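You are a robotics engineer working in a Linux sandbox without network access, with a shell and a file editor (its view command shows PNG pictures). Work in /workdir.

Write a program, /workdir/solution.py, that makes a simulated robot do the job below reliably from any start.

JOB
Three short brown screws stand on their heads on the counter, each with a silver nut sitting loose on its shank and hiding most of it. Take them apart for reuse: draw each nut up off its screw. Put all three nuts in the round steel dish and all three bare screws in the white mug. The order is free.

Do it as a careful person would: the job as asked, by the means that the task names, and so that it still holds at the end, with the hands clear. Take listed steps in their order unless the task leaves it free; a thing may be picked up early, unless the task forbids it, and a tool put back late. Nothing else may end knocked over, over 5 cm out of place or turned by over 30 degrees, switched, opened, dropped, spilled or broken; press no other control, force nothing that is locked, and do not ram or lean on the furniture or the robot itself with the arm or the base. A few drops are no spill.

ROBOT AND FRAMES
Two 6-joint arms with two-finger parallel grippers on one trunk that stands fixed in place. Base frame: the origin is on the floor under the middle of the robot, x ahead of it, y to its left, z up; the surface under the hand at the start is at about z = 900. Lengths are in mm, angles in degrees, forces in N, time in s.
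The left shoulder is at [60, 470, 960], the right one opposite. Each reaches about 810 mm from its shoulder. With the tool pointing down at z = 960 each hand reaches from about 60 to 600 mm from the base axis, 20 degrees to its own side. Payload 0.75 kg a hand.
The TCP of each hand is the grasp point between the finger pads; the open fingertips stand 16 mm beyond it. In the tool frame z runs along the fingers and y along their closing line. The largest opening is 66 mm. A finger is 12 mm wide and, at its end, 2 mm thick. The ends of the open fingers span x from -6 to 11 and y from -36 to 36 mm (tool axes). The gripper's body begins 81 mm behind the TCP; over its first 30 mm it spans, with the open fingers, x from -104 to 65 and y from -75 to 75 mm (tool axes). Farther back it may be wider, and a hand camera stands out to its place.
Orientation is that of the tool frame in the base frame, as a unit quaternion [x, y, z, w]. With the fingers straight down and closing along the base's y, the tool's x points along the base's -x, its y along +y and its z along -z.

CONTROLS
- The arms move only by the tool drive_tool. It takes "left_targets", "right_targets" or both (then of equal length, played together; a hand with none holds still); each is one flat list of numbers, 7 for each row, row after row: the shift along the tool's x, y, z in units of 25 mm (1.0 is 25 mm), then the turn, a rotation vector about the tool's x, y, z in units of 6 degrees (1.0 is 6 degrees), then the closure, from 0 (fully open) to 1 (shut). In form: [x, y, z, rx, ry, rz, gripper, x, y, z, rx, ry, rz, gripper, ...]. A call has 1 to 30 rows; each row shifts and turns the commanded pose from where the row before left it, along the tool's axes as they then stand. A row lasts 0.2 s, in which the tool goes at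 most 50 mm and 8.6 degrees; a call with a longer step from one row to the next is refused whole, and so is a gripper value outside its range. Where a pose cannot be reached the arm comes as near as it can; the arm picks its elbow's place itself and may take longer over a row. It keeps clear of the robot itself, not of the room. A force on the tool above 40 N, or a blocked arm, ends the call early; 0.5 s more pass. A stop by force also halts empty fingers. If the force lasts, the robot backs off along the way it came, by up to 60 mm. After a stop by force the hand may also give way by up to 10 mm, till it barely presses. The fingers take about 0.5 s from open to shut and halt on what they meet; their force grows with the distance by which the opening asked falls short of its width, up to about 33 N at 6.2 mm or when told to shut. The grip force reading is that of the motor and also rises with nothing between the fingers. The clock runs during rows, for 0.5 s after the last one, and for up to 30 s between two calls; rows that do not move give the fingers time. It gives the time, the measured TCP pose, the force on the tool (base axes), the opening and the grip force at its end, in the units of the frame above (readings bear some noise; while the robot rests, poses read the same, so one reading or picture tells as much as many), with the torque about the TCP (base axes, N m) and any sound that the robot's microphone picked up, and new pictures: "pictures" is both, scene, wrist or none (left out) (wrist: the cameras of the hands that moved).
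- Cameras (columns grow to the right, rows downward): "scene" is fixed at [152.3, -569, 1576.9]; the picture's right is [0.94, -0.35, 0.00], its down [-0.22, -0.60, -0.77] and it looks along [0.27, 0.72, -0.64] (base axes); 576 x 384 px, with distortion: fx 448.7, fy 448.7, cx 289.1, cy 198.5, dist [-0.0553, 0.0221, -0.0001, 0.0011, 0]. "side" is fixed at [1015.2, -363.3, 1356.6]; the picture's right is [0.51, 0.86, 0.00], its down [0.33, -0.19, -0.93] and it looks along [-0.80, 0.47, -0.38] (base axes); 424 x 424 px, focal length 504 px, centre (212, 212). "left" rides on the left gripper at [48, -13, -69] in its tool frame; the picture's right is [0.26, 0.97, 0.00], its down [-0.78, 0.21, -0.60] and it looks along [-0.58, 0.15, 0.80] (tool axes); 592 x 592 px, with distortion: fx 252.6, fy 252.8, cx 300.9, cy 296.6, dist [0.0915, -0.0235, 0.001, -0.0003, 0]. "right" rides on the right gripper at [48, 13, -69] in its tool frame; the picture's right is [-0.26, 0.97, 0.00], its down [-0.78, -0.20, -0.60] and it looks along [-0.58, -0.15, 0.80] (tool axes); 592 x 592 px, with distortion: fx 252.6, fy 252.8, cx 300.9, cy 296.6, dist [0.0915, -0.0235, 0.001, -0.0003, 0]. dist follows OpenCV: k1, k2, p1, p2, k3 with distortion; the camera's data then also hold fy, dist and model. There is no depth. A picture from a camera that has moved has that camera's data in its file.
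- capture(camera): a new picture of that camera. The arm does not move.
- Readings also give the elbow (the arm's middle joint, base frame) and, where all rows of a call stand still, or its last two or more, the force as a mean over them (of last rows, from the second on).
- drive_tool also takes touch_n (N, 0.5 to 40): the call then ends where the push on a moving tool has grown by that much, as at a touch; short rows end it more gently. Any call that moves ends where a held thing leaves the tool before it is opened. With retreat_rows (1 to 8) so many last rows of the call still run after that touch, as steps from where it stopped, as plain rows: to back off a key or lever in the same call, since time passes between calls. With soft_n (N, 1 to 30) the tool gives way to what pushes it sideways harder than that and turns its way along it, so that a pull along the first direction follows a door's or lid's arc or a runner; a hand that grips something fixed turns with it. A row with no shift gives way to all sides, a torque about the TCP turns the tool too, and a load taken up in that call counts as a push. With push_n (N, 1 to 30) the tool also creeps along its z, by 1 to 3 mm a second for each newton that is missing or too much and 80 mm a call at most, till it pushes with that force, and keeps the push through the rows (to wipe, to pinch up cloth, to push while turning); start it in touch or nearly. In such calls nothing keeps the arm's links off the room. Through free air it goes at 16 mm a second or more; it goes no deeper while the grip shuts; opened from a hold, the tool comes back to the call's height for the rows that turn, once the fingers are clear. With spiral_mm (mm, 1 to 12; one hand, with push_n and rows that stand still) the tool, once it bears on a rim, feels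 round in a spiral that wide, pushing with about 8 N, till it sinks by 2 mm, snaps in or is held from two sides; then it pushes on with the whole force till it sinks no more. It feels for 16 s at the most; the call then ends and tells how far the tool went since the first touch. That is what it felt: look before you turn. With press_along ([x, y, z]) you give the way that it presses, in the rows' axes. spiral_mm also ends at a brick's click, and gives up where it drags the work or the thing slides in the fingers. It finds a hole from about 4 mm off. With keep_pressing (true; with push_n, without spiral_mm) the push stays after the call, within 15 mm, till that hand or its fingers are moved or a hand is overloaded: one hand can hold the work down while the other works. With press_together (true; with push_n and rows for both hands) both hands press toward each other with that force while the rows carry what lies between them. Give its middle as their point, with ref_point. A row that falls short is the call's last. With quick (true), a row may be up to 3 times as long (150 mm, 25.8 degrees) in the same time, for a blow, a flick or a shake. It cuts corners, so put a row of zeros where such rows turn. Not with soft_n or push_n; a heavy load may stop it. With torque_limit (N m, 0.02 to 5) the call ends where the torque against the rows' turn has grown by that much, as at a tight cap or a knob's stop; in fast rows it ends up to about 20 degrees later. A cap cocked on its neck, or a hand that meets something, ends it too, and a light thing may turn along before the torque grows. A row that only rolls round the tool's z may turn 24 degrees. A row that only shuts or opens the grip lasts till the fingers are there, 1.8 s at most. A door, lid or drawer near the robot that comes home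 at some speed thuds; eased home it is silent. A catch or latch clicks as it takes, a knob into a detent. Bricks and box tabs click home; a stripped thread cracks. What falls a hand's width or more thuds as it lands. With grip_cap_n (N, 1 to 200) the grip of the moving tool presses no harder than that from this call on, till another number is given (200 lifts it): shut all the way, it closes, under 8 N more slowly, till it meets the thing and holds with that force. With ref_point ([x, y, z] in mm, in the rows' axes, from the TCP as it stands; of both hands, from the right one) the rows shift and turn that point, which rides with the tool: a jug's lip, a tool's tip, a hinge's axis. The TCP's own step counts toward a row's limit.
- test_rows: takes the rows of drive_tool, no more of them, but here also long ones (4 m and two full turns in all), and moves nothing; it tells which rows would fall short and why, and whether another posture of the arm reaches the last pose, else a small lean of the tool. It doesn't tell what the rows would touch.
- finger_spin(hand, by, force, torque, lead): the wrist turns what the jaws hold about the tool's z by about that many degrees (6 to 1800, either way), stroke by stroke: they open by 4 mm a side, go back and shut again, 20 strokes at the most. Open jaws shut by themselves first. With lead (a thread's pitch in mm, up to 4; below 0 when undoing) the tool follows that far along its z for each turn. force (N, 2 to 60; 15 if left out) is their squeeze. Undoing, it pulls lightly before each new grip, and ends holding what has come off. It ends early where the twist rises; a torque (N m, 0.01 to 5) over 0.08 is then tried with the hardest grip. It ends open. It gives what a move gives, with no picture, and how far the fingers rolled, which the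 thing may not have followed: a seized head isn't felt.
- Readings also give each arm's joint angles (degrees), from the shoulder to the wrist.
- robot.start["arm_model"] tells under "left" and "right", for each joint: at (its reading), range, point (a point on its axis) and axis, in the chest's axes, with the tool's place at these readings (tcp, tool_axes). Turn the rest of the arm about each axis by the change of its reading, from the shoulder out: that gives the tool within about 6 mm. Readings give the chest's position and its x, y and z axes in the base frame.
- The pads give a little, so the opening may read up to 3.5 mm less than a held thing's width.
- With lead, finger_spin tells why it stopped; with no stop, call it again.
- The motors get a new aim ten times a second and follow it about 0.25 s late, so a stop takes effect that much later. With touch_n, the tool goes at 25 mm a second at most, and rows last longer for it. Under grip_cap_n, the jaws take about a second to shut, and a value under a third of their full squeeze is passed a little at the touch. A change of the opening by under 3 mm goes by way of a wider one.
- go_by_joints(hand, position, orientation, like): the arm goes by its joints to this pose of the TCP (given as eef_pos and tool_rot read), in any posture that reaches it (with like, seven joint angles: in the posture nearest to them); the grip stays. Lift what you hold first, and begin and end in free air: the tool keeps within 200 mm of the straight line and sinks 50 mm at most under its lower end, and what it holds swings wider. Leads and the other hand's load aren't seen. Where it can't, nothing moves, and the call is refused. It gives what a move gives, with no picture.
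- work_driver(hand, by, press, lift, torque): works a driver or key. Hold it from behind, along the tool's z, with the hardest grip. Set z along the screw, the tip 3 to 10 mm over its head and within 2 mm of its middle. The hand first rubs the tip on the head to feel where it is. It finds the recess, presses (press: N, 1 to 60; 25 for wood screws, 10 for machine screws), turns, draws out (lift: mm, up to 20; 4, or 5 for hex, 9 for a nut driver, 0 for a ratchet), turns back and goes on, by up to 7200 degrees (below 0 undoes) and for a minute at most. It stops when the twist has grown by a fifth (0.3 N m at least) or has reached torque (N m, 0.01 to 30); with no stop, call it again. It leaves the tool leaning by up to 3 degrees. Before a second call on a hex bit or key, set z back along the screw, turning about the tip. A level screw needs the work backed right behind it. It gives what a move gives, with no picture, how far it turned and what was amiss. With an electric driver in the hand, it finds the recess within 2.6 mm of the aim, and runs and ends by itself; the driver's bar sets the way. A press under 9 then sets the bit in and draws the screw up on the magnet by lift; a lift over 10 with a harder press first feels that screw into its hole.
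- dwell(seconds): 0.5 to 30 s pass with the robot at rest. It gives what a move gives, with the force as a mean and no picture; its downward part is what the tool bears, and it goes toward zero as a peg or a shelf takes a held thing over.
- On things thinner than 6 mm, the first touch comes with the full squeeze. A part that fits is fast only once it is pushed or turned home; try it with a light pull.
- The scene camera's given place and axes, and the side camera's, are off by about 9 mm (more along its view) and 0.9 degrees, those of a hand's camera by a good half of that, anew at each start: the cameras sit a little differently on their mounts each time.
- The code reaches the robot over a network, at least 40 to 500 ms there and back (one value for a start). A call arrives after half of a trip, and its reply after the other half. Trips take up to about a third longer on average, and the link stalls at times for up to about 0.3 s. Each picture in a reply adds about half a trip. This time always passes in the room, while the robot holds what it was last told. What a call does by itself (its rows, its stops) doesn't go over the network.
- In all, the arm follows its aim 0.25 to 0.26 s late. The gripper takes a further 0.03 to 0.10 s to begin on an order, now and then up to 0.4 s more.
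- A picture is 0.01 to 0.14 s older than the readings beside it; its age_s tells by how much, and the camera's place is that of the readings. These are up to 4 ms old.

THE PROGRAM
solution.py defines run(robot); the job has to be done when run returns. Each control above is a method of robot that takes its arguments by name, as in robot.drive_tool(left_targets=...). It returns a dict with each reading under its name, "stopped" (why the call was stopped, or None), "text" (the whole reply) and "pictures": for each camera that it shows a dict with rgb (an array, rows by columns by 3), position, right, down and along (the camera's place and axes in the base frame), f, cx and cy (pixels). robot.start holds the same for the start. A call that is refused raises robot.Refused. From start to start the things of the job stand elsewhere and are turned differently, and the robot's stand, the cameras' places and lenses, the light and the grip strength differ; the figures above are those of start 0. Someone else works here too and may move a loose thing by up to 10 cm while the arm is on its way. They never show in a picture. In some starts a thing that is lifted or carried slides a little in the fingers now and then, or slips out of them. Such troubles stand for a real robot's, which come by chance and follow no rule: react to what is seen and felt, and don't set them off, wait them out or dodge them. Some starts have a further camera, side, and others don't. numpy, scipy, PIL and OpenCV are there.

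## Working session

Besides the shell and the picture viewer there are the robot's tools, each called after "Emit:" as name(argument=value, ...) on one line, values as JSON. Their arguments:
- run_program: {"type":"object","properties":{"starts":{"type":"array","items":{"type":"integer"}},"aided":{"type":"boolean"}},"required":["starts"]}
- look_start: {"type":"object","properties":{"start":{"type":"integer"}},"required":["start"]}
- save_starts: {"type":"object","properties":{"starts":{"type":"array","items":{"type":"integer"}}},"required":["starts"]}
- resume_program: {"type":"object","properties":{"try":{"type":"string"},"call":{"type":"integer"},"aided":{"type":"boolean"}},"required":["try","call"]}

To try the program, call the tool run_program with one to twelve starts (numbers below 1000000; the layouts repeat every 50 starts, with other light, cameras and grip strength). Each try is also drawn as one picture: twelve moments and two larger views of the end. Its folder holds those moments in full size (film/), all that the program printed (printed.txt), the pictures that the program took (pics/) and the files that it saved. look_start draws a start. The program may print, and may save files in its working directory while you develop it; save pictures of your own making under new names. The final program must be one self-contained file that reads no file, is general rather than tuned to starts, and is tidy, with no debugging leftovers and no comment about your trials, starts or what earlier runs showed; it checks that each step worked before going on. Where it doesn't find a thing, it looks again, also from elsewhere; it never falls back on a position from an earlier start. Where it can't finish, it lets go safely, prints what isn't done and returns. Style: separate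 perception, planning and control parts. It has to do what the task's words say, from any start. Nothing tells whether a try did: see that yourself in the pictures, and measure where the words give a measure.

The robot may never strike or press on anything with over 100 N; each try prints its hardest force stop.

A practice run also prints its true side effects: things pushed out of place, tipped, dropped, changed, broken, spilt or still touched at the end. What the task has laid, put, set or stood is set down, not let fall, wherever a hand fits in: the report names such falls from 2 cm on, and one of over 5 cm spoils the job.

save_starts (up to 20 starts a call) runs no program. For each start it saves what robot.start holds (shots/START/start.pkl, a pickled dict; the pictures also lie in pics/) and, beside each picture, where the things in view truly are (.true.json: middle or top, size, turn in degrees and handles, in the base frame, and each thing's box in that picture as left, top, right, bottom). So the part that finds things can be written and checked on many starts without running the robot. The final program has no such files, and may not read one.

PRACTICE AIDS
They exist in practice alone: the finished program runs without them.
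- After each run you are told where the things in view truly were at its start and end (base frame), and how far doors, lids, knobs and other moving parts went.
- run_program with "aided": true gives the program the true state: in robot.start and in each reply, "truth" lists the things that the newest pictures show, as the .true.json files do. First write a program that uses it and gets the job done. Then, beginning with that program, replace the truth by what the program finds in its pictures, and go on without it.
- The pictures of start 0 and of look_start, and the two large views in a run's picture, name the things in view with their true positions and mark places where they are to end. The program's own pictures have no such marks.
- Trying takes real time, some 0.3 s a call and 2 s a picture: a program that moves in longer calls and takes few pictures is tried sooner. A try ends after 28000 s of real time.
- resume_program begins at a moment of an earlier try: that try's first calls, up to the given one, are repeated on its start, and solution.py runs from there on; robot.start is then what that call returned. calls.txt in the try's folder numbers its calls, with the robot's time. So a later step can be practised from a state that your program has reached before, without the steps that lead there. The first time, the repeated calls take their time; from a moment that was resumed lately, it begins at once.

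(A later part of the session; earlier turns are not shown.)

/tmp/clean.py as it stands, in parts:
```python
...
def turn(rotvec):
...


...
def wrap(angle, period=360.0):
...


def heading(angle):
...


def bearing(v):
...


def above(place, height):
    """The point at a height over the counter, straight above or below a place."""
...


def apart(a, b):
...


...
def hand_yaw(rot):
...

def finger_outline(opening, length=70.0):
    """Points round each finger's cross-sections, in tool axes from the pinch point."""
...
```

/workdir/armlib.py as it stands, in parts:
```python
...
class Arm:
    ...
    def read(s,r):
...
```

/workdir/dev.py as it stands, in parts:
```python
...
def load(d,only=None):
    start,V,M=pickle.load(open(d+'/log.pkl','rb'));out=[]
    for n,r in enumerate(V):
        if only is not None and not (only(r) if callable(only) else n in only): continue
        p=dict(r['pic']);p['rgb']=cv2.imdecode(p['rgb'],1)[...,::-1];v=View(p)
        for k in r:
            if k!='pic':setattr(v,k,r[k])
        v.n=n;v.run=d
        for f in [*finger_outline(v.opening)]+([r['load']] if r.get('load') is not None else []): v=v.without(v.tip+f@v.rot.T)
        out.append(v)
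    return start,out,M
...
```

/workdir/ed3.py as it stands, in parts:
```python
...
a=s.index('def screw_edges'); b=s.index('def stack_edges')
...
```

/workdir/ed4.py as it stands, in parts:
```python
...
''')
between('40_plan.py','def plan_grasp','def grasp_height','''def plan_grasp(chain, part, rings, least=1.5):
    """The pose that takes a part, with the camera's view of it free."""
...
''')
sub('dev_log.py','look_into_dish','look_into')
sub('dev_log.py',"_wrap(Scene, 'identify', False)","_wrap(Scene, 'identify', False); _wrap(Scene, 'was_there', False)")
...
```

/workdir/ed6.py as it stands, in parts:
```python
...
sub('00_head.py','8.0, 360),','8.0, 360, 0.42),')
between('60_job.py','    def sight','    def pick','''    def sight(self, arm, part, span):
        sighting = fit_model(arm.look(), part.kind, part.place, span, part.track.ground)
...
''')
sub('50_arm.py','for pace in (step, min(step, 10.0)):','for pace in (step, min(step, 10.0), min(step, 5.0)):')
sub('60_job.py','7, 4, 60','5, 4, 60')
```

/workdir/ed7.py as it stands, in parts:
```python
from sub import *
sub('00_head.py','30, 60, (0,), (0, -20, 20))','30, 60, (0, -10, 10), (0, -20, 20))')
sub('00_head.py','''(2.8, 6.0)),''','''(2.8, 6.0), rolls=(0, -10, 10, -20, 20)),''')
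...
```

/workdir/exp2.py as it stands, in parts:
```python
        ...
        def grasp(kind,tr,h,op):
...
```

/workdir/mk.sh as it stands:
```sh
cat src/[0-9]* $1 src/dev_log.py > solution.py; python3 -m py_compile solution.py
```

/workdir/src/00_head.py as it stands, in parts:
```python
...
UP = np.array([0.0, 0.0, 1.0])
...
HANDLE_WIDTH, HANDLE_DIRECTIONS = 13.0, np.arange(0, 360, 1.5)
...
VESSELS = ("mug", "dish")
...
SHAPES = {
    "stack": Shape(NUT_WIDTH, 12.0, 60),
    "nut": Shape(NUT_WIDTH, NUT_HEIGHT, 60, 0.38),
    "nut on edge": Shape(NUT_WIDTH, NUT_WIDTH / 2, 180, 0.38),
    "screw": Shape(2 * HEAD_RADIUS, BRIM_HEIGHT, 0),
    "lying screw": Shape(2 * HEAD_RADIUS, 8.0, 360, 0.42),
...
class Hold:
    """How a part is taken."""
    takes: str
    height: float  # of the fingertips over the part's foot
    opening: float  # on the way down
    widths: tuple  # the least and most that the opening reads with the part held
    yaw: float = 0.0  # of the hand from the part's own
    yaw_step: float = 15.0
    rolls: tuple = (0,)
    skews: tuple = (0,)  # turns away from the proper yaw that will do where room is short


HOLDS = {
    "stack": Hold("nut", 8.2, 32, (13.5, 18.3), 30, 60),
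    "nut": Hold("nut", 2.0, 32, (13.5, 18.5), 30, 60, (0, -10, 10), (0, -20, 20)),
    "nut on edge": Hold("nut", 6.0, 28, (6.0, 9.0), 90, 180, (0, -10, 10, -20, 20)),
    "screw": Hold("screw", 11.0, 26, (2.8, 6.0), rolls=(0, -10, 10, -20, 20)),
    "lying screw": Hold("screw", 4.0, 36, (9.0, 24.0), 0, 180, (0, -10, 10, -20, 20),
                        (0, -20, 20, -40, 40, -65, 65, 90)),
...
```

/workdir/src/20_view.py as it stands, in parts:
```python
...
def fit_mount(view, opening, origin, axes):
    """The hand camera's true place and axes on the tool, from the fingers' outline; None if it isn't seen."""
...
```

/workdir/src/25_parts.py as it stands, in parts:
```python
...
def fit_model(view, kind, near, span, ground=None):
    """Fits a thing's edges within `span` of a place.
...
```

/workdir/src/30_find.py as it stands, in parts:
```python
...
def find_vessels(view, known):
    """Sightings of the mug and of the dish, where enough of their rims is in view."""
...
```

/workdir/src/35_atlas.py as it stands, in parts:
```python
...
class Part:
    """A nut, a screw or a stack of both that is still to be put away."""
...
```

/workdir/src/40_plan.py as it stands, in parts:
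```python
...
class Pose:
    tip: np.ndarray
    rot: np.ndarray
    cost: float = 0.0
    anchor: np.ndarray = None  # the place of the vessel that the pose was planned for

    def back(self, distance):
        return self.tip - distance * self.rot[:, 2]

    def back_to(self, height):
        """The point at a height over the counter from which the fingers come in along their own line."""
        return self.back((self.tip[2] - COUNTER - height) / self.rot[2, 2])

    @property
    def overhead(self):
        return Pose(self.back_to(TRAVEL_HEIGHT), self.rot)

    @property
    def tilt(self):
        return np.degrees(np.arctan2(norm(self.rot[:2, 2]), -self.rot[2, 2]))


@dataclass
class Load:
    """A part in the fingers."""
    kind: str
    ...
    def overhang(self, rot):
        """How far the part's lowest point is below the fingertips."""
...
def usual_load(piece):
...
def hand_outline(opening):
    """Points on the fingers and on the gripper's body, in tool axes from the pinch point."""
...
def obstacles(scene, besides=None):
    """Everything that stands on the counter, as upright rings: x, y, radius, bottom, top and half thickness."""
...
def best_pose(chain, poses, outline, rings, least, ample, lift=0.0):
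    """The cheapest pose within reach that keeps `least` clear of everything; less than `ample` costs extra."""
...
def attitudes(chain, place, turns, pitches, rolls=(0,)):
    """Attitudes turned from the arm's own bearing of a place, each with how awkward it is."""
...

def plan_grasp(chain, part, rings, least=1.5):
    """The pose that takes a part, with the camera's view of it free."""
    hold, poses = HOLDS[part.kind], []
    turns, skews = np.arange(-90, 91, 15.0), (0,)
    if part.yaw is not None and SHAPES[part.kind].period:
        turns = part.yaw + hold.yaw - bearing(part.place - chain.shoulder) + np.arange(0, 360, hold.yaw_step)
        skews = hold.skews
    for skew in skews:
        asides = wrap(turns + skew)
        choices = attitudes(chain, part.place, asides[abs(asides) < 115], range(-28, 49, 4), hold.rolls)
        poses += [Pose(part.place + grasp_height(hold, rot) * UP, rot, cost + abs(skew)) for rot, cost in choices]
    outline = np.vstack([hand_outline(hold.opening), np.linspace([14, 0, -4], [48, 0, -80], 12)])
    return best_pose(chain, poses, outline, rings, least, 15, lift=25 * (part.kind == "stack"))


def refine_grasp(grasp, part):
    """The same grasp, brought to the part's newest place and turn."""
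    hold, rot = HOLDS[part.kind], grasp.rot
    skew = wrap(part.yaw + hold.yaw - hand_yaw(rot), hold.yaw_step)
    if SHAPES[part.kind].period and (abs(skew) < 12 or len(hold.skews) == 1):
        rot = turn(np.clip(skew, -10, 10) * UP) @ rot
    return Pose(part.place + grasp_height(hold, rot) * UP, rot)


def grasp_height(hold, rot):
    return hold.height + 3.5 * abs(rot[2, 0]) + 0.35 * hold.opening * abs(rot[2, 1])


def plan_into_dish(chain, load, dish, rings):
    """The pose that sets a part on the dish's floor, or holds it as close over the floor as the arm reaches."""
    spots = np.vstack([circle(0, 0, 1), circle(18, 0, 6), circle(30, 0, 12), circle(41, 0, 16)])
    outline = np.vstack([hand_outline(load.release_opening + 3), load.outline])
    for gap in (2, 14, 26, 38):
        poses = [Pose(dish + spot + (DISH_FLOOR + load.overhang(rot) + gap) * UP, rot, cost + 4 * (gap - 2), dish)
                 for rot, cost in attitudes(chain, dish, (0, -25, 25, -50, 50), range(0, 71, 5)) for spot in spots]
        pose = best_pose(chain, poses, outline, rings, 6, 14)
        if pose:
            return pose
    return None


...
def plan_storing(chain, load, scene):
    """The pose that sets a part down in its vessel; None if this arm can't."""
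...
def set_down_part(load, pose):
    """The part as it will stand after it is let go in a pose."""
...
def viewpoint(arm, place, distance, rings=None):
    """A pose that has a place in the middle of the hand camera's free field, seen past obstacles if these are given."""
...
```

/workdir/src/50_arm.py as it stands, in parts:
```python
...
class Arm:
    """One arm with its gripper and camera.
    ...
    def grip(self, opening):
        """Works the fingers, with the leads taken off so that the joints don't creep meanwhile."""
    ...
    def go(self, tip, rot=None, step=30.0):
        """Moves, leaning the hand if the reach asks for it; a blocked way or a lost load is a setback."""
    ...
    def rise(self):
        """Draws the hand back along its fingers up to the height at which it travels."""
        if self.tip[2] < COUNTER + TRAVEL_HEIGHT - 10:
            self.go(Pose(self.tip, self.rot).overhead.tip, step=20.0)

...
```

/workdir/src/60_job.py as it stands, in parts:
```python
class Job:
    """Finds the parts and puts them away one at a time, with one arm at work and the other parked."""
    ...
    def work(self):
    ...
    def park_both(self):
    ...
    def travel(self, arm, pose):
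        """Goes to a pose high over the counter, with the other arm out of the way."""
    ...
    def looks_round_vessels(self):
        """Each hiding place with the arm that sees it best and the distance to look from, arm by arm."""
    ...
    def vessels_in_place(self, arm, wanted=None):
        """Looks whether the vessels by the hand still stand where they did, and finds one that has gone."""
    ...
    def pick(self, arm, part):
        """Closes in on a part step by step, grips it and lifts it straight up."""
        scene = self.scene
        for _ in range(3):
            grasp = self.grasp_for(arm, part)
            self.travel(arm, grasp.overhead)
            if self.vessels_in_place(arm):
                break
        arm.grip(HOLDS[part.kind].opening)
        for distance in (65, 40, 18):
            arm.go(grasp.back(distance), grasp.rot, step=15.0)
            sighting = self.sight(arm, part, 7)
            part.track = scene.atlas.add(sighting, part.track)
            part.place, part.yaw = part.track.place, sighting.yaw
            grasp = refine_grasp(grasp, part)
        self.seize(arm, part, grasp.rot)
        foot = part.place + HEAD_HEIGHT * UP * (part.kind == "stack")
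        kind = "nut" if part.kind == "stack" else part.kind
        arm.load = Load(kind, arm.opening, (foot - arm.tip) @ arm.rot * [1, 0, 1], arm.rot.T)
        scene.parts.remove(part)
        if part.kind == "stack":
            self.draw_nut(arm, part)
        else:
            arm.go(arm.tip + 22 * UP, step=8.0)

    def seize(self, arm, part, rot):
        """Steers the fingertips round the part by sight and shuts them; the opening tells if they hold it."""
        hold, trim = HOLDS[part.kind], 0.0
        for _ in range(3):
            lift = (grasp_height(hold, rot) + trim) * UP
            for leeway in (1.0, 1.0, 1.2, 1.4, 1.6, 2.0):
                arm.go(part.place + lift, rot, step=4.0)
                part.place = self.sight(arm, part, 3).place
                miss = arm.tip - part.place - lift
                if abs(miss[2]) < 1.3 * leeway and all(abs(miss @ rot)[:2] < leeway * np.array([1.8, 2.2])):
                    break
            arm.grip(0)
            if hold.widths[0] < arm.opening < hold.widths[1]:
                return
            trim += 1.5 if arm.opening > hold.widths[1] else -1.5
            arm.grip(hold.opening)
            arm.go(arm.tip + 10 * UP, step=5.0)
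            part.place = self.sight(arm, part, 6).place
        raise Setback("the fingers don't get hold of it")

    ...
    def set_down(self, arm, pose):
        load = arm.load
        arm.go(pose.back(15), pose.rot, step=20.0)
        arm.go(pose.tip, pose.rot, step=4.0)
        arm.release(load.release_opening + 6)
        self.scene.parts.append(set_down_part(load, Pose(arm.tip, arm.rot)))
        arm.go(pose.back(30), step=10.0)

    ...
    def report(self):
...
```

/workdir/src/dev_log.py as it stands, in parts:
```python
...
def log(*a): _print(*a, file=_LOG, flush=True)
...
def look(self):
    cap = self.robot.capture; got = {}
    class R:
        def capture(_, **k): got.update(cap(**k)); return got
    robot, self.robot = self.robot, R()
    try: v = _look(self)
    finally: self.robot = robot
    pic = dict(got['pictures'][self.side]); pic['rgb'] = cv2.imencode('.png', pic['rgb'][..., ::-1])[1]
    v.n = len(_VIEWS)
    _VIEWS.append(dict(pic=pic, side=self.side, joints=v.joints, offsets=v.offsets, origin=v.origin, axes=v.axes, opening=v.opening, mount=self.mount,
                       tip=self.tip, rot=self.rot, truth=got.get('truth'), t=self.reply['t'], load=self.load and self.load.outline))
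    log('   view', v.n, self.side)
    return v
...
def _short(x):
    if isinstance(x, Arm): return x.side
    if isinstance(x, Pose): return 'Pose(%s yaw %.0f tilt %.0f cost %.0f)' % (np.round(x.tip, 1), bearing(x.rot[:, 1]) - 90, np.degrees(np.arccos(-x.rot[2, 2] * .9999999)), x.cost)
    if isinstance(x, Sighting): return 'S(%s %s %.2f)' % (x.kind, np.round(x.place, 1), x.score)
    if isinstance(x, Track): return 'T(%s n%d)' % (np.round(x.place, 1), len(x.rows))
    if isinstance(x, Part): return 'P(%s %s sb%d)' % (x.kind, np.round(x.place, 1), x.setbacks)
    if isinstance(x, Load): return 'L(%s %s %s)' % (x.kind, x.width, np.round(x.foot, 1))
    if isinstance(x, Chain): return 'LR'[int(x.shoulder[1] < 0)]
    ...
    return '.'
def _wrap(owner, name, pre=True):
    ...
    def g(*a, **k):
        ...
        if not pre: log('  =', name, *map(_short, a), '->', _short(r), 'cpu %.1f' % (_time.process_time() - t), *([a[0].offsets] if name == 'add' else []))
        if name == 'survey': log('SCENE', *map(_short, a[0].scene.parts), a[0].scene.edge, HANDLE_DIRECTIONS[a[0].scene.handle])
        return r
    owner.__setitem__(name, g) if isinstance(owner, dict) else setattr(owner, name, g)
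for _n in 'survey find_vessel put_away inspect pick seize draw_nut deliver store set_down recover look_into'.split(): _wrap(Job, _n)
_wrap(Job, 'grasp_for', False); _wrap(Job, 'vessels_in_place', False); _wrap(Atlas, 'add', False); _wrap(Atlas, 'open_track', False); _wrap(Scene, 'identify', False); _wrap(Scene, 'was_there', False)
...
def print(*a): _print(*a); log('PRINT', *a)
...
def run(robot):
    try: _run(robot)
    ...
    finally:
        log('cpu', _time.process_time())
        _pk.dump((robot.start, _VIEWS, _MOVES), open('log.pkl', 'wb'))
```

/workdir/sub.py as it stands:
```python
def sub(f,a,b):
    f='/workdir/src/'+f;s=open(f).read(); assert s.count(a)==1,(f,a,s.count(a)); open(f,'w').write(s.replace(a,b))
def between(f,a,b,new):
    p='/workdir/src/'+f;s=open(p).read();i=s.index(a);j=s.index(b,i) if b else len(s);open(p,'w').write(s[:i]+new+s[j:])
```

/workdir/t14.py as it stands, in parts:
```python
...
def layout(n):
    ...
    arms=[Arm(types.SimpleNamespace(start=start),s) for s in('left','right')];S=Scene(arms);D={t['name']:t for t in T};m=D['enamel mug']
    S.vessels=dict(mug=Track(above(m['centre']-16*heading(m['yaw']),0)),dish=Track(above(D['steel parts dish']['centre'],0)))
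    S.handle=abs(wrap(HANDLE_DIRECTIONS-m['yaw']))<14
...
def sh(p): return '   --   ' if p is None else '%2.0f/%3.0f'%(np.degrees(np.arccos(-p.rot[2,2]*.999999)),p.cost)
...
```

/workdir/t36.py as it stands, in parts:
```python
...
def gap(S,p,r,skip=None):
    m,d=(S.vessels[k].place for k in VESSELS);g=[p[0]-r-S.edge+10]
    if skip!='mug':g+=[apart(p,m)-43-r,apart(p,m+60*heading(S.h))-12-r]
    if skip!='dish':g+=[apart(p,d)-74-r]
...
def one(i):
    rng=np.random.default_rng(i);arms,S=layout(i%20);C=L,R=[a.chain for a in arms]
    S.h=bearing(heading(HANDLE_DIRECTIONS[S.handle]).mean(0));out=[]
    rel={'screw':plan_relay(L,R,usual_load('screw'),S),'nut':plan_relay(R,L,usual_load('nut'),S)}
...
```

```bash
cd /workdir && sed -i 's/S.handle=abs(wrap(HANDLE_DIRECTIONS-m\[.yaw.\]))<14/S.handle=1.*(abs(wrap(HANDLE_DIRECTIONS-m["yaw"]))<1.6)/; s/-16\*heading/-14*heading/' t14.py && cat > exp9.py <<'E'
_deliver = Job.deliver
def run(robot):
    rng = np.random.default_rng(int(abs(robot.start['pictures']['left']['f']) * 1000)); planted = []
    def gap(S, p):
        m, d = (S.vessels[k].place for k in VESSELS); o = heading(HANDLE_DIRECTIONS[S.handle.argmax()])
        return apart(p, m) - 53, apart(p, d) - 84, min(apart(p, m + r * o) for r in (50, 57, 64)) + 6, min([p[0] - S.edge - 10] + [apart(p, q.place) - 20 for q in S.parts])
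    def deliver(self, arm):
        S, load = self.scene, arm.load; piece = HOLDS[load.kind].takes
        if load.kind == piece and planted.count(piece) <= len(S.stored[load.vessel]):
            rings = obstacles(S); want = rng.choice([0, 0, 1, 2, 2]); tries = 0
            for _ in range(100000):
                p = above(rng.uniform([250, -300], [680, 300]), 0); g = gap(S, p)
                if not (min(g) > 6 and g[want] < (30 if want == 2 else 18)): continue
                poses = [Pose(p + (load.overhang(rot) + 1.5) * UP, rot, cost) for rot, cost in attitudes(arm.chain, p, range(-90, 91, 15), range(-24, 46, 6), (0, -10, 10, -20, 20))]
                pose = best_pose(arm.chain, poses, np.vstack([hand_outline(load.release_opening + 6), load.outline]), rings, 3, 8)
                tries += 1
                if tries % 6 == 0: want = rng.choice([0, 1, 2])
                if pose: break
            planted.append(piece); log('PLANT', piece, p, np.round(g), _short(pose))
            self.travel(arm, pose.overhead)
            if self.vessels_in_place(arm):
                self.set_down(arm, pose)
                for _ in range(1000):
                    q = p + heading(rng.uniform(0, 360)) * rng.uniform(50, 100)
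                    if min(gap(S, q)) > 25: break
                part = S.parts[-1]; part.place = q; part.relayed = False; part.setbacks = 1
                return
        return _deliver(self, arm)
    Job.deliver = deliver
    job = Job(robot)
    job.work()
    job.park_both(); job.report()
E
python3 - <<'E'
from sub import *
sub('dev_log.py',"log('cpu', _time.process_time())","import resource; log('cpu', _time.process_time(), 'rss', resource.getrusage(0).ru_maxrss // 1024)")
sub('dev_log.py',"HANDLE_DIRECTIONS[a[0].scene.handle]","a[0].scene.handle_directions")
sub('dev_log.py',"cv2.imencode('.png', pic['rgb'][..., ::-1])[1]","None")
sub('dev_log.py',"for _n in 'survey find_vessel put_away inspect","for _n in 'survey find_vessel put_away look_at inspect")
E
ls runs/017_start204/pics | head; ls runs/017_start204/pics | wc -l; grep -c "   view" runs/017_start204/log.txt
```

```text
000_left.json
000_left.png
000_right.json
000_right.png
000_scene.json
000_scene.png
000_side.json
000_side.png
005_left.json
005_left.png
332
162
```

```bash
cd /workdir && python3 - <<'E'
s=open('dev.py').read()
s=s.replace("p['rgb']=cv2.imdecode(p['rgb'],1)[...,::-1]","p['rgb']=(cv2.imread(F[n]) if p['rgb'] is None else cv2.imdecode(p['rgb'],1))[...,::-1]")
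s=s.replace("'rb'));out=[]","'rb'));out=[]\n    F=sorted((f for f in glob.glob(d+'/pics/*.png') if '/000_' not in f),key=lambda f:int(f.split('/')[-1].split('_')[0]))")
open('dev.py','w').write(s)
E
cat > t46.py <<'E'
from t14 import *
import resource
rss=lambda:resource.getrusage(0).ru_maxrss//1024
print('base',rss())
arms,S=layout(4);J=Job.__new__(Job);J.arms,J.scene=arms,S;print(rss())
t=time.time()
for a,p,d in J.looks_round_vessels(): print(a.side,p.round(),sh(viewpoint(a,p,d,obstacles(S))))
print(time.time()-t,rss())
plan_storing(arms[1].chain,usual_load('screw'),S);print('mug',rss())
s,V,M=load('runs/017_start204',[0,59]);print(rss())
fit_model(V[1],'lying screw',np.array([464,74,900.]),14);print('fit',rss())
find_vessels(V[1],S.vessels);print('ves',rss())
fit_mount(V[0],66,*Arm(types.SimpleNamespace(start=s),'left').stated_mount);print('mount',rss())
E
python3 t46.py; sh mk.sh exp9.py
```

```text
base 90
96
left [429.  71. 900.] 20/ 30
left [379.  43. 900.]  8/ 18
left [490.  22. 900.] 26/ 62
left [454.  67. 900.] 48/ 73
left [672.  56. 900.] 44/162
left [628. 132. 900.] 28/ 63
left [540. 132. 900.] 16/ 51
left [496.  56. 900.] 20/ 55
right [375. -14. 900.] 12/ 22
right [419. -50. 900.] 12/ 22
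right [474. -33. 900.] 20/ 30
right [540. -20. 900.] 28/ 63
right [628. -20. 900.] 40/ 75
0.536658763885498 96
mug 108
181
fit 181
ves 181
mount 181
```

Emit:
run_program(starts=[254,256,257,258,264,269])

```text
start 254: the program ran to its end; ended at 828 s after 416 calls; force stops 0; side effects: none; picture: runs/018_start254/film.png
truly, at the start (base frame, mm): nut middle [540.0, -210.0, 910.0], turned -90.0 degrees; steel parts dish middle [584.0, 56.0, 921.0], turned -1.0 degrees; tube screw middle [540.0, -210.0, 911.0], turned -90.0 degrees; enamel mug middle [433.0, 24.0, 940.0], turned 81.0 degrees; nut middle [410.0, -200.0, 910.0], turned -90.0 degrees; tube screw middle [410.0, -200.0, 911.0], turned -90.0 degrees; nut middle [500.0, 210.0, 910.0], turned -90.0 degrees; tube screw middle [500.0, 210.0, 911.0], turned -90.0 degrees
truly, at the end (base frame, mm): nut middle [576.0, 71.0, 918.0], turned -99.0 degrees; steel parts dish middle [584.0, 56.0, 921.0], turned -1.0 degrees; tube screw middle [415.0, 25.0, 911.0], turned -161.0 degrees; enamel mug middle [433.0, 24.0, 940.0], turned 81.0 degrees; nut middle [617.0, 55.0, 918.0], turned -100.0 degrees; tube screw middle [441.0, 22.0, 915.0], turned -61.0 degrees; nut middle [584.0, 25.0, 918.0], turned -99.0 degrees; lid middle [540.0, -605.0, 1110.0], turned -90.0 degrees; water bottle middle [540.0, -605.0, 1006.0], turned -90.0 degrees; kettle lid middle [428.0, -755.0, 1037.0], turned 180.0 degrees; stove kettle middle [445.0, -755.0, 1012.0], turned 180.0 degrees
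All nuts are in the dish.
All screws are in the mug.

start 256: the program ran to its end; ended at 1769 s after 1167 calls; force stops 0; side effects: none; picture: runs/018_start256/film.png
truly, at the start (base frame, mm): nut middle [440.0, -160.0, 910.0], turned -90.0 degrees; steel parts dish middle [306.0, 120.0, 921.0], turned -81.0 degrees; tube screw middle [440.0, -160.0, 911.0], turned -90.0 degrees; enamel mug middle [423.0, -61.0, 940.0], turned 97.0 degrees; nut middle [310.0, -150.0, 910.0], turned -90.0 degrees; tube screw middle [310.0, -150.0, 911.0], turned -90.0 degrees; nut middle [400.0, 260.0, 910.0], turned -90.0 degrees; tube screw middle [400.0, 260.0, 911.0], turned -90.0 degrees
truly, at the end (base frame, mm): nut middle [288.0, 77.0, 918.0], turned -176.0 degrees; steel parts dish middle [306.0, 120.0, 921.0], turned -81.0 degrees; tube screw middle [420.0, -92.0, 915.0], turned -128.0 degrees; enamel mug middle [422.0, -72.0, 940.0], turned 103.0 degrees; nut middle [289.0, 122.0, 918.0], turned -51.0 degrees; tube screw middle [420.0, -114.0, 911.0], turned 57.0 degrees; nut middle [321.0, 93.0, 918.0], turned -113.0 degrees; tube screw middle [410.0, -17.0, 911.0], turned -98.0 degrees; lid middle [440.0, -555.0, 1110.0], turned -90.0 degrees; water bottle middle [440.0, -555.0, 1006.0], turned -90.0 degrees; kettle lid middle [328.0, -705.0, 1037.0], turned 180.0 degrees; stove kettle middle [345.0, -705.0, 1012.0], turned 180.0 degrees; flat screwdriver middle [677.0, 437.0, 912.0], turned 32.0 degrees; cross-head screwdriver middle [726.0, 330.0, 913.0], turned 16.0 degrees
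truly, parts that move: kitchen scale tare button slides from 0 (shut) to 2 (open) mm: -0 at the start, -0 to -0 on the way, -0 at the end
Setback with a screw: the fingers don't get hold of it.
Setback with a screw: the fingers don't get hold of it.
Setback with a screw: the fingers don't get hold of it.
Setback with a screw: the fingers don't get hold of it.
Setback with a screw: the fingers don't get hold of it.
Setback with a screw: the fingers don't get hold of it.
Setback with a screw: the fingers don't get hold of it.
Setback with a screw: the fingers don't get hold of it.
Setback with a lying screw: it isn't where it was.
Setback with a lying screw: it isn't where it was.
Setback with a lying screw: it isn't where it was.
Setback with a screw: the fingers don't get hold of it.
Setback with a screw: the fingers don't get hold of it.
Setback with a screw: the fingers don't get hold of it.
Setback with a screw: the fingers don't get hold of it.
Setback with a screw: the fingers don't get hold of it.
Setback with a screw: the fingers don't get hold of it.
Setback with a screw: the fingers don't get hold of it.
Setback with a screw: the fingers don't get hold of it.
All nuts are in the dish.
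Not done: only 2 of 3 screws are known to be in the mug.

start 257: the program ran to its end; ended at 1253 s after 598 calls; force stops 0; side effects: none; picture: runs/018_start257/film.png
truly, at the start (base frame, mm): nut middle [490.0, -210.0, 910.0], turned -90.0 degrees; steel parts dish middle [489.0, 98.0, 921.0], turned 180.0 degrees; tube screw middle [490.0, -210.0, 911.0], turned -90.0 degrees; enamel mug middle [410.0, -83.0, 940.0], turned -19.0 degrees; nut middle [360.0, -200.0, 910.0], turned -90.0 degrees; tube screw middle [360.0, -200.0, 911.0], turned -90.0 degrees; nut middle [450.0, 210.0, 910.0], turned -90.0 degrees; tube screw middle [450.0, 210.0, 911.0], turned -90.0 degrees
truly, at the end (base frame, mm): nut middle [473.0, 72.0, 918.0], turned -40.0 degrees; steel parts dish middle [488.0, 99.0, 921.0], turned -179.0 degrees; tube screw middle [399.0, -59.0, 915.0], turned -33.0 degrees; enamel mug middle [410.0, -83.0, 940.0], turned -19.0 degrees; nut middle [481.0, 113.0, 918.0], turned -40.0 degrees; tube screw middle [385.0, -88.0, 915.0], turned -80.0 degrees; nut middle [594.0, 92.0, 904.0], turned -1.0 degrees; lid middle [490.0, -605.0, 1110.0], turned -90.0 degrees; water bottle middle [490.0, -605.0, 1006.0], turned -90.0 degrees; kettle lid middle [378.0, -755.0, 1037.0], turned 180.0 degrees; stove kettle middle [395.0, -755.0, 1012.0], turned 180.0 degrees
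Setback with a nut: there's no room to take it.
Setback with a lying screw: there's no room to take it.
Setback with a lying screw: there's no room to take it.
Setback with a lying screw: there's no room to take it.
Setback with a nut: there's no room to take it.
Setback with a nut: there's no room to take it.
Setback with a screw: there's no room to take it.
Setback with a nut: there's no room to take it.
Setback with a nut: there's no room to take it.
Setback with a nut: there's no room to take it.
Setback with a nut: there's no room to take it.
Setback with a nut: there's no room to take it.
Setback with a nut: there's no room to take it.
Setback with a nut: there's no room to take it.
Setback with a nut: there's no room to take it.
Not done: only 2 of 3 nuts are known to be in the dish.
All screws are in the mug.

start 258: the program ran to its end; ended at 1099 s after 647 calls; force stops 0; side effects: none; picture: runs/018_start258/film.png
truly, at the start (base frame, mm): nut middle [490.0, -260.0, 910.0], turned -90.0 degrees; steel parts dish middle [491.0, 31.0, 921.0], turned -122.0 degrees; tube screw middle [490.0, -260.0, 911.0], turned -90.0 degrees; enamel mug middle [535.0, -163.0, 940.0], turned -82.0 degrees; nut middle [360.0, -250.0, 910.0], turned -90.0 degrees; tube screw middle [360.0, -250.0, 911.0], turned -90.0 degrees; nut middle [450.0, 160.0, 910.0], turned -90.0 degrees; tube screw middle [450.0, 160.0, 911.0], turned -90.0 degrees
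truly, at the end (base frame, mm): nut middle [477.0, 60.0, 918.0], turned -45.0 degrees; steel parts dish middle [491.0, 32.0, 921.0], turned -123.0 degrees; tube screw middle [531.0, -119.0, 913.0], turned 72.0 degrees; enamel mug middle [534.0, -160.0, 940.0], turned -85.0 degrees; nut middle [484.0, 21.0, 918.0], turned -72.0 degrees; tube screw middle [558.0, -153.0, 911.0], turned -144.0 degrees; nut middle [518.0, 49.0, 918.0], turned -92.0 degrees; tube screw middle [541.0, -139.0, 915.0], turned -94.0 degrees; lid middle [490.0, -655.0, 1110.0], turned -90.0 degrees; water bottle middle [490.0, -655.0, 1006.0], turned -90.0 degrees
Setback with a screw: the fingers don't get hold of it.
Setback with a nut: there's no room to take it.
Setback with a screw: the fingers don't get hold of it.
Setback with a screw: the fingers don't get hold of it.
Setback with a screw: the fingers don't get hold of it.
All nuts are in the dish.
All screws are in the mug.

start 264: the program ran to its end; ended at 1806 s after 904 calls; force stops 2, the hardest at 40 N; side effects: none; picture: runs/018_start264/film.png
truly, at the start (base frame, mm): nut middle [490.0, -260.0, 910.0], turned -90.0 degrees; steel parts dish middle [398.0, 32.0, 921.0], turned -20.0 degrees; tube screw middle [490.0, -260.0, 911.0], turned -90.0 degrees; enamel mug middle [520.0, -131.0, 940.0], turned 174.0 degrees; nut middle [360.0, -250.0, 910.0], turned -90.0 degrees; tube screw middle [360.0, -250.0, 911.0], turned -90.0 degrees; nut middle [450.0, 160.0, 910.0], turned -90.0 degrees; tube screw middle [450.0, 160.0, 911.0], turned -90.0 degrees
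truly, at the end (base frame, mm): nut middle [381.0, 7.0, 918.0], turned -63.0 degrees; steel parts dish middle [398.0, 32.0, 921.0], turned -20.0 degrees; tube screw middle [541.0, -112.0, 916.0], turned -43.0 degrees; enamel mug middle [519.0, -133.0, 940.0], turned 173.0 degrees; nut middle [599.0, -139.0, 904.0], turned -175.0 degrees; tube screw middle [541.0, -131.0, 915.0], turned -74.0 degrees; nut middle [384.0, 58.0, 918.0], turned -112.0 degrees; tube screw middle [455.0, -126.0, 911.0], turned -119.0 degrees; lid middle [490.0, -655.0, 1110.0], turned -90.0 degrees; water bottle middle [490.0, -655.0, 1006.0], turned -90.0 degrees
truly, parts that move: yoke clamp screw turns from 0 (shut) to 1080 (open) degrees: 0 at the start, 0 to 0 on the way, 0 at the end
Setback with a nut: there's no room to take it.
Setback with a nut: it isn't where it was.
Setback with a screw: the fingers don't get hold of it.
Setback with a screw: the fingers don't get hold of it.
Setback with a screw: the fingers don't get hold of it.
Setback with a nut: there's no room to take it.
Setback with a nut: there's no room to take it.
Setback with a screw: the fingers don't get hold of it.
Setback with a screw: the fingers don't get hold of it.
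Setback with a screw: the fingers don't get hold of it.
Setback with a screw: the fingers don't get hold of it.
Setback with a screw: the fingers don't get hold of it.
Setback with a screw: the fingers don't get hold of it.
Setback with a screw: the fingers don't get hold of it.
Setback with a screw: the fingers don't get hold of it.
Setback with a stack: there's no room to take it.
Setback with a stack: there's no room to take it.
Setback with a stack: there's no room to take it.
Setback with a stack: there's no room to take it.
Setback with a lying screw: it isn't where it was.
Not done: only 2 of 3 nuts are known to be in the dish.
Not done: only 2 of 3 screws are known to be in the mug.

start 269: the program ran to its end; ended at 924 s after 463 calls; force stops 0; side effects: none; picture: runs/018_start269/film.png
truly, at the start (base frame, mm): nut middle [490.0, -260.0, 910.0], turned -90.0 degrees; steel parts dish middle [394.0, 17.0, 921.0], turned -100.0 degrees; tube screw middle [490.0, -260.0, 911.0], turned -90.0 degrees; enamel mug middle [409.0, -153.0, 940.0], turned -73.0 degrees; nut middle [360.0, -250.0, 910.0], turned -90.0 degrees; tube screw middle [360.0, -250.0, 911.0], turned -90.0 degrees; nut middle [450.0, 160.0, 910.0], turned -90.0 degrees; tube screw middle [450.0, 160.0, 911.0], turned -90.0 degrees
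truly, at the end (base frame, mm): nut middle [391.0, -17.0, 918.0], turned 57.0 degrees; steel parts dish middle [396.0, 19.0, 921.0], turned -99.0 degrees; tube screw middle [424.0, -143.0, 915.0], turned -121.0 degrees; enamel mug middle [410.0, -155.0, 940.0], turned -74.0 degrees; nut middle [378.0, 18.0, 918.0], turned -64.0 degrees; tube screw middle [394.0, -150.0, 917.0], turned -73.0 degrees; nut middle [426.0, 22.0, 918.0], turned -65.0 degrees; lid middle [490.0, -655.0, 1110.0], turned -90.0 degrees; water bottle middle [490.0, -655.0, 1006.0], turned -90.0 degrees
Setback with a screw: it isn't where it was.
All nuts are in the dish.
All screws are in the mug.
```

```bash
cd /workdir && cat > pl.py <<'E'
import glob,sys,re
for d in sorted(glob.glob('runs/%s_*'%sys.argv[1])):
    print(d);cur=None
    def fl():
        if cur: print('  ',cur['h'],'| looks',cur['l'],'surv',cur['s'],'grips',cur['g'][:7],'sb',cur['b'],cur['p'])
    for n,l in enumerate(open(d+'/log.txt'),1):
        if l.startswith('PLANT'):
            fl();m=re.match(r'PLANT (\w+) \[(.*?)\] \[(.*?)\].*(yaw.*) cost',l);cur=dict(h='%d %s %s gaps %s %s'%(n,m[1],[round(float(x)) for x in m[2].split()[:2]],[int(float(x)) for x in m[3].split()[:3]],m[4]),l=0,s=0,g=[],b=0,p='')
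        elif l.startswith('cpu'): fl();cur=None;print('  ',l.strip())
        elif cur:
            if l.startswith('> deliver'): fl();cur=None
            elif l.startswith('> look_at'):cur['l']+=1
            elif l.startswith('> survey'):cur['s']+=1
            elif l.startswith('PRINT Set'):cur['b']+=1
            elif '= grasp_for' in l and not cur['p']:cur['p']=l[l.index('yaw'):].strip()
            elif '(0,)' in l:cur['g'].append(float(l.split()[5]))
E
python3 pl.py 018
```

```text
runs/018_start254
   94 nut [408, 72] gaps [14, 96, 39] yaw 12 tilt 43 | looks 3 surv 0 grips [15.2, 4.0] sb 0 yaw -45 tilt 24 cost 26) cpu 0.0
   214 screw [420, 77] gaps [14, 82, 27] yaw 27 tilt 46 | looks 4 surv 0 grips [4.0, 15.2] sb 0 yaw -47 tilt 20 cost 46) cpu 0.1
   344 nut [377, -30] gaps [14, 141, 115] yaw 39 tilt 12 | looks 4 surv 0 grips [15.2, 15.4, 4.0] sb 0 yaw 40 tilt 16 cost 18) cpu 0.0
   517 screw [367, 0] gaps [11, 141, 99] yaw 12 tilt 12 | looks 3 surv 0 grips [4.0, 15.2] sb 0 yaw 12 tilt 20 cost 25) cpu 0.0
   642 nut [386, 52] gaps [8, 114, 58] yaw -52 tilt 18 | looks 3 surv 0 grips [15.2, 4.0] sb 0 yaw -51 tilt 24 cost 28) cpu 0.0
   760 screw [486, 42] gaps [12, 15, 58] yaw 15 tilt 21 | looks 2 surv 0 grips [4.0] sb 0 yaw 15 tilt 21 cost 77) cpu 0.1
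   cpu 142.872091452 rss 218
runs/018_start256
   89 nut [360, -76] gaps [10, 122, 82] yaw 23 tilt 18 | looks 4 surv 0 grips [15.3, 4.2] sb 0 yaw 22 tilt 20 cost 31) cpu 0.0
   224 screw [389, -5] gaps [20, 73, 29] yaw -5 tilt 30 | looks 3 surv 0 grips [3.9, 15.3] sb 0 yaw -21 tilt 32 cost 53) cpu 0.1
   357 nut [414, -6] gaps [14, 86, 9] yaw -68 tilt 18 | looks 3 surv 0 grips [15.1, 3.9] sb 0 yaw -66 tilt 12 cost 31) cpu 0.0
   484 screw [411, -4] gaps [19, 80, 16] yaw -38 tilt 30 | looks 3 surv 0 grips [7.3, 7.0, 7.5, 15.3] sb 1 yaw -83 tilt 16 cost 43) cpu 0.1
   636 nut [372, 47] gaps [96, 15, 95] yaw 89 tilt 18 | looks 46 surv 4 grips [15.3, 3.9, 7.3, 7.3, 8.3, 7.3, 7.8] sb 18 yaw -237 tilt 13 cost 38) cpu 0.0
   cpu 398.492828495 rss 249
runs/018_start257
   94 nut [429, -131] gaps [7, 151, 45] yaw -257 tilt 18 | looks 5 surv 0 grips [15.4, 15.4, 4.2] sb 0 yaw -254 tilt 24 cost 51) cpu 0.1
   283 screw [468, -118] gaps [28, 131, 27] yaw -244 tilt 18 | looks 3 surv 0 grips [3.8, 15.4] sb 0 yaw -244 tilt 20 cost 42) cpu 0.1
   405 nut [595, 97] gaps [212, 17, 247] yaw -5 tilt 27 | looks 3 surv 0 grips [3.8] sb 1 yaw -34 tilt 0 cost 1) cpu 0.0
   481 screw [331, -93] gaps [13, 163, 118] yaw -34 tilt 24 | looks 6 surv 0 grips [3.8, 15.4, 15.4, 3.8] sb 0 yaw 9 tilt 20 cost 25) cpu 0.1
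   730 screw [478, -1] gaps [61, 12, 108] yaw -12 tilt 20 | looks 44 surv 4 grips [3.8] sb 14 yaw -12 tilt 20 cost 73) cpu 0.1
   cpu 324.521228547 rss 242
runs/018_start258
   93 nut [452, -145] gaps [17, 99, 98] yaw 25 tilt 12 | looks 3 surv 0 grips [15.2, 4.0] sb 0 yaw 24 tilt 20 cost 22) cpu 0.0
   206 screw [537, -230] gaps [33, 186, 28] yaw -63 tilt 12 | looks 4 surv 0 grips [6.2, 6.4, 6.8, 15.4] sb 1 yaw -258 tilt 0 cost 32) cpu 0.1
   344 nut [487, -99] gaps [12, 44, 118] yaw -83 tilt 43 | looks 5 surv 0 grips [17.2, 4.0, 4.0, 15.4] sb 0 yaw -9 tilt 24 cost 56) cpu 0.1
   600 nut [512, -217] gaps [14, 163, 29] yaw 14 tilt 36 | looks 5 surv 0 grips [4.0] sb 1 yaw 26 tilt 0 cost 0) cpu 0.0
   685 screw [578, -199] gaps [17, 160, 52] yaw -17 tilt 20 | looks 22 surv 1 grips [4.0, 15.4, 6.6, 6.6, 7.0, 6.4, 6.6] sb 3 yaw -32 tilt 21 cost 65) cpu 0.2
   1174 screw [543, -230] gaps [27, 181, 24] yaw -64 tilt 12 | looks 3 surv 0 grips [4.0] sb 0 yaw -258 tilt 24 cost 60) cpu 0.3
   cpu 229.056171056 rss 245
runs/018_start264
   92 nut [592, -135] gaps [14, 181, 123] yaw -58 tilt 31 | looks 3 surv 0 grips [4.1] sb 1 yaw 37 tilt 0 cost 0) cpu 0.0
   165 screw [453, -136] gaps [21, 100, 23] yaw 55 tilt 24 | looks 4 surv 0 grips [4.1, 15.5, 4.1] sb 0 yaw 41 tilt 24 cost 50) cpu 0.1
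   350 screw [468, -167] gaps [17, 135, 52] yaw 52 tilt 6 | looks 3 surv 0 grips [4.1, 15.3] sb 0 yaw 52 tilt 16 cost 19) cpu 0.0
   471 nut [371, 124] gaps [244, 8, 270] yaw -78 tilt 6 | looks 3 surv 0 grips [4.1] sb 1 yaw -75 tilt 20 cost 24) cpu 0.0
   563 screw [445, -122] gaps [29, 78, 25] yaw -57 tilt 36 | looks 51 surv 4 grips [6.6, 7.0, 7.5, 7.0, 6.6, 7.0, 7.0] sb 18 yaw -3 tilt 0 cost 30) cpu 0.1
   cpu 381.426553505 rss 244
runs/018_start269
   94 nut [367, -198] gaps [15, 129, 58] yaw 42 tilt 12 | looks 3 surv 0 grips [15.3, 4.1] sb 0 yaw 41 tilt 16 cost 20) cpu 0.0
   209 screw [442, -201] gaps [17, 136, 24] yaw -10 tilt 18 | looks 5 surv 0 grips [15.5] sb 1 yaw -235 tilt 16 cost 64) cpu 0.2
   313 nut [377, -83] gaps [13, 16, 122] yaw -249 tilt 20 | looks 9 surv 0 grips [0.0, 15.4, 4.1, 15.4] sb 0 yaw 9 tilt 44 cost 95) cpu 0.3
   558 nut [346, -142] gaps [7, 81, 95] yaw -35 tilt 36 | looks 3 surv 0 grips [15.1, 4.1] sb 0 yaw 28 tilt 20 cost 47) cpu 0.1
   682 screw [377, 115] gaps [205, 17, 314] yaw -63 tilt 0 | looks 6 surv 0 grips [4.1, 19.3, 4.0] sb 0 yaw -78 tilt 8 cost 12) cpu 0.0
   879 screw [380, -79] gaps [16, 13, 125] yaw -264 tilt 0 | looks 2 surv 0 grips [4.1] sb 0 yaw 81 tilt 8 cost 43) cpu 0.2
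   cpu 198.025164211 rss 219
```

```bash
cd /workdir && python3 - <<'E'
from sub import *
sub('00_head.py','    opening: float  # on the way down\n','    openings: tuple  # on the way down: the usual one, and one for where room is short\n')
sub('00_head.py','8.2, 32,','8.2, (32, 24),')
sub('00_head.py','2.0, 32, (13.5, 18.5), 30, 60, (0, -10, 10), (0, -20, 20))','2.0, (32, 24), (13.5, 18.5), 30, 60, (0, -8, 8, -16, 16), (0, -20, 20))')
sub('00_head.py','6.0, 28,','6.0, (28, 20),')
sub('00_head.py','11.0, 26,','11.0, (26, 18),')
sub('00_head.py','4.0, 36,','4.0, (36, 29),')
between('40_plan.py','def plan_grasp','def plan_into_dish','''def plan_grasp(chain, part, rings, least=1.5):
    """The pose that takes a part, with room for the fingers to shut and with the camera's view of it free."""
    hold, choices, best = HOLDS[part.kind], [], None
    turns, skews = np.arange(-90, 91, 15.0), (0,)
    if part.yaw is not None and SHAPES[part.kind].period:
        turns = part.yaw + hold.yaw - bearing(part.place - chain.shoulder) + np.arange(0, 360, hold.yaw_step)
        skews = hold.skews
    for skew in skews:
        asides = [aside for aside in wrap(turns + skew) if abs(aside) < 115]
        choices += [(rot, cost + abs(skew))
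                    for rot, cost in attitudes(chain, part.place, asides, range(-28, 49, 4), hold.rolls)]
    sight_line = np.linspace([14, 0, -4], [48, 0, -80], 12)
    for opening, extra in zip(hold.openings, (0, 20)):
        poses = [Pose(part.place + grasp_height(hold, rot, opening) * UP, rot, cost + extra, opening=opening)
                 for rot, cost in choices if not best or cost + extra < best.cost]
        outline = np.vstack([hand_outline(opening), *finger_outline(hold.widths[0]), sight_line])
        pose = best_pose(chain, poses, outline, rings, least, 15, lift=25 * (part.kind == "stack"))
        if pose and (not best or pose.cost < best.cost):
            best = pose
    return best


def refine_grasp(grasp, part):
    """The same grasp, brought to the part's newest place and turn."""
    hold, rot = HOLDS[part.kind], grasp.rot
    skew = wrap(part.yaw + hold.yaw - hand_yaw(rot), hold.yaw_step)
    if SHAPES[part.kind].period and (abs(skew) < 12 or len(hold.skews) == 1):
        rot = turn(np.clip(skew, -10, 10) * UP) @ rot
    return replace(grasp, tip=part.place + grasp_height(hold, rot, grasp.opening) * UP, rot=rot)


def grasp_height(hold, rot, opening):
    """The pinch point's height over a part's foot, raised for a tilted hand so that no fingertip digs in."""
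    return hold.height + 3.5 * abs(rot[2, 0]) + 0.35 * opening * abs(rot[2, 1])


''')
sub('40_plan.py','''    anchor: np.ndarray = None  # the place of the vessel that the pose was planned for
''','''    anchor: np.ndarray = None  # the place of the vessel that the pose was planned for
    opening: float = None  # of the fingers on their way to a grasp
''')
sub('60_job.py','arm.grip(HOLDS[part.kind].opening)','arm.grip(grasp.opening)')
sub('60_job.py','self.seize(arm, part, grasp.rot)','self.seize(arm, part, grasp)')
sub('60_job.py','def seize(self, arm, part, rot):','def seize(self, arm, part, grasp):')
sub('60_job.py','(grasp_height(hold, rot) + trim)','(grasp_height(hold, grasp.rot, grasp.opening) + trim)')
sub('60_job.py','arm.go(part.place + lift, rot, step=4.0)','arm.go(part.place + lift, grasp.rot, step=4.0)')
sub('60_job.py','abs(miss @ rot)','abs(miss @ grasp.rot)')
sub('60_job.py','''            arm.grip(hold.opening)
            arm.go(arm.tip + 10 * UP, step=5.0)
''','''            arm.grip(grasp.opening)
            arm.go(arm.pose.back(10), step=5.0)
''')
sub('60_job.py','arm.go(arm.tip + 22 * UP, step=8.0)','arm.go(arm.pose.back(22), step=8.0)')
sub('60_job.py','set_down_part(load, Pose(arm.tip, arm.rot))','set_down_part(load, arm.pose)')
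sub('50_arm.py','''    @property
    def tip(self):
        return self.chain.pose(self.joints + self.offsets)[0]

    @property
    def rot(self):
        return self.chain.pose(self.joints + self.offsets)[1]
''','''    @property
    def pose(self):
        return Pose(*self.chain.pose(self.joints + self.offsets))

    @property
    def tip(self):
        return self.pose.tip

    @property
    def rot(self):
        return self.pose.rot
''')
sub('50_arm.py','Pose(self.tip, self.rot).overhead.tip','self.pose.overhead.tip')
sub('dev_log.py',"cost %.0f)' %","cost %.0f op %s)' %")
sub('dev_log.py',"x.cost)\n","x.cost, x.opening)\n")
E
cat > t47.py <<'E'
from t14 import *
for n,p in ((7,(594,92)),(14,(599,-139))):
    arms,S=layout(n);S.parts=[]
    for yaw in range(0,60,10):
        q=Part('nut',above(p,0),yaw);print(n,yaw,*[sh(plan_grasp(a.chain,q,obstacles(S))) for a in arms])
E
python3 t47.py; sed -i 's/HANDLE_DIRECTIONS\[S.handle\]/S.handle_directions/; s/,apart(p,m+60\*heading(S.h))-12-r\]/]+[apart(p,m+60*heading(S.h))-12-r]*(r>20)/' t36.py; time python3 t36.py "()"
```

```text
7 0    --       --   
7 10 50/132    --   
7 20    --       --   
7 30 50/152    --   
7 40    --       --   
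7 50 50/152    --   
14 0    --    49/123
14 10    --    50/139
14 20    --    46/127
14 30    --    50/139
14 40    --    49/143
14 50    --    50/119
19 rscrew [400. -77.] mug [ 405. -140.] h -73 dish [394.  17.] gap 10 reach 520
1500 0.0006666666666666666
real	3m8.198s
user	6m4.415s
sys	0m0.359s
```

```bash
cd /workdir && sed -i 's/(yaw.\*) cost/(yaw.*) cost/' pl.py && sed -i 's/np.vstack(\[hand_outline(load.release_opening + 6), load.outline\]), rings, 3, 8)/np.vstack([hand_outline(load.release_opening + 6), *finger_outline(load.width), load.outline]), rings, 4.5, 8)/; s/if not (min(g) > 6 and g\[want\] < (30 if want == 2 else 18))/if not (min(g) > 6 and g[want] < (26 if want == 2 else 16))/' exp9.py && sh mk.sh exp9.py; rm -f runs/00*/log.pkl runs/01[01]*/log.pkl
```

```text
(no output)
```

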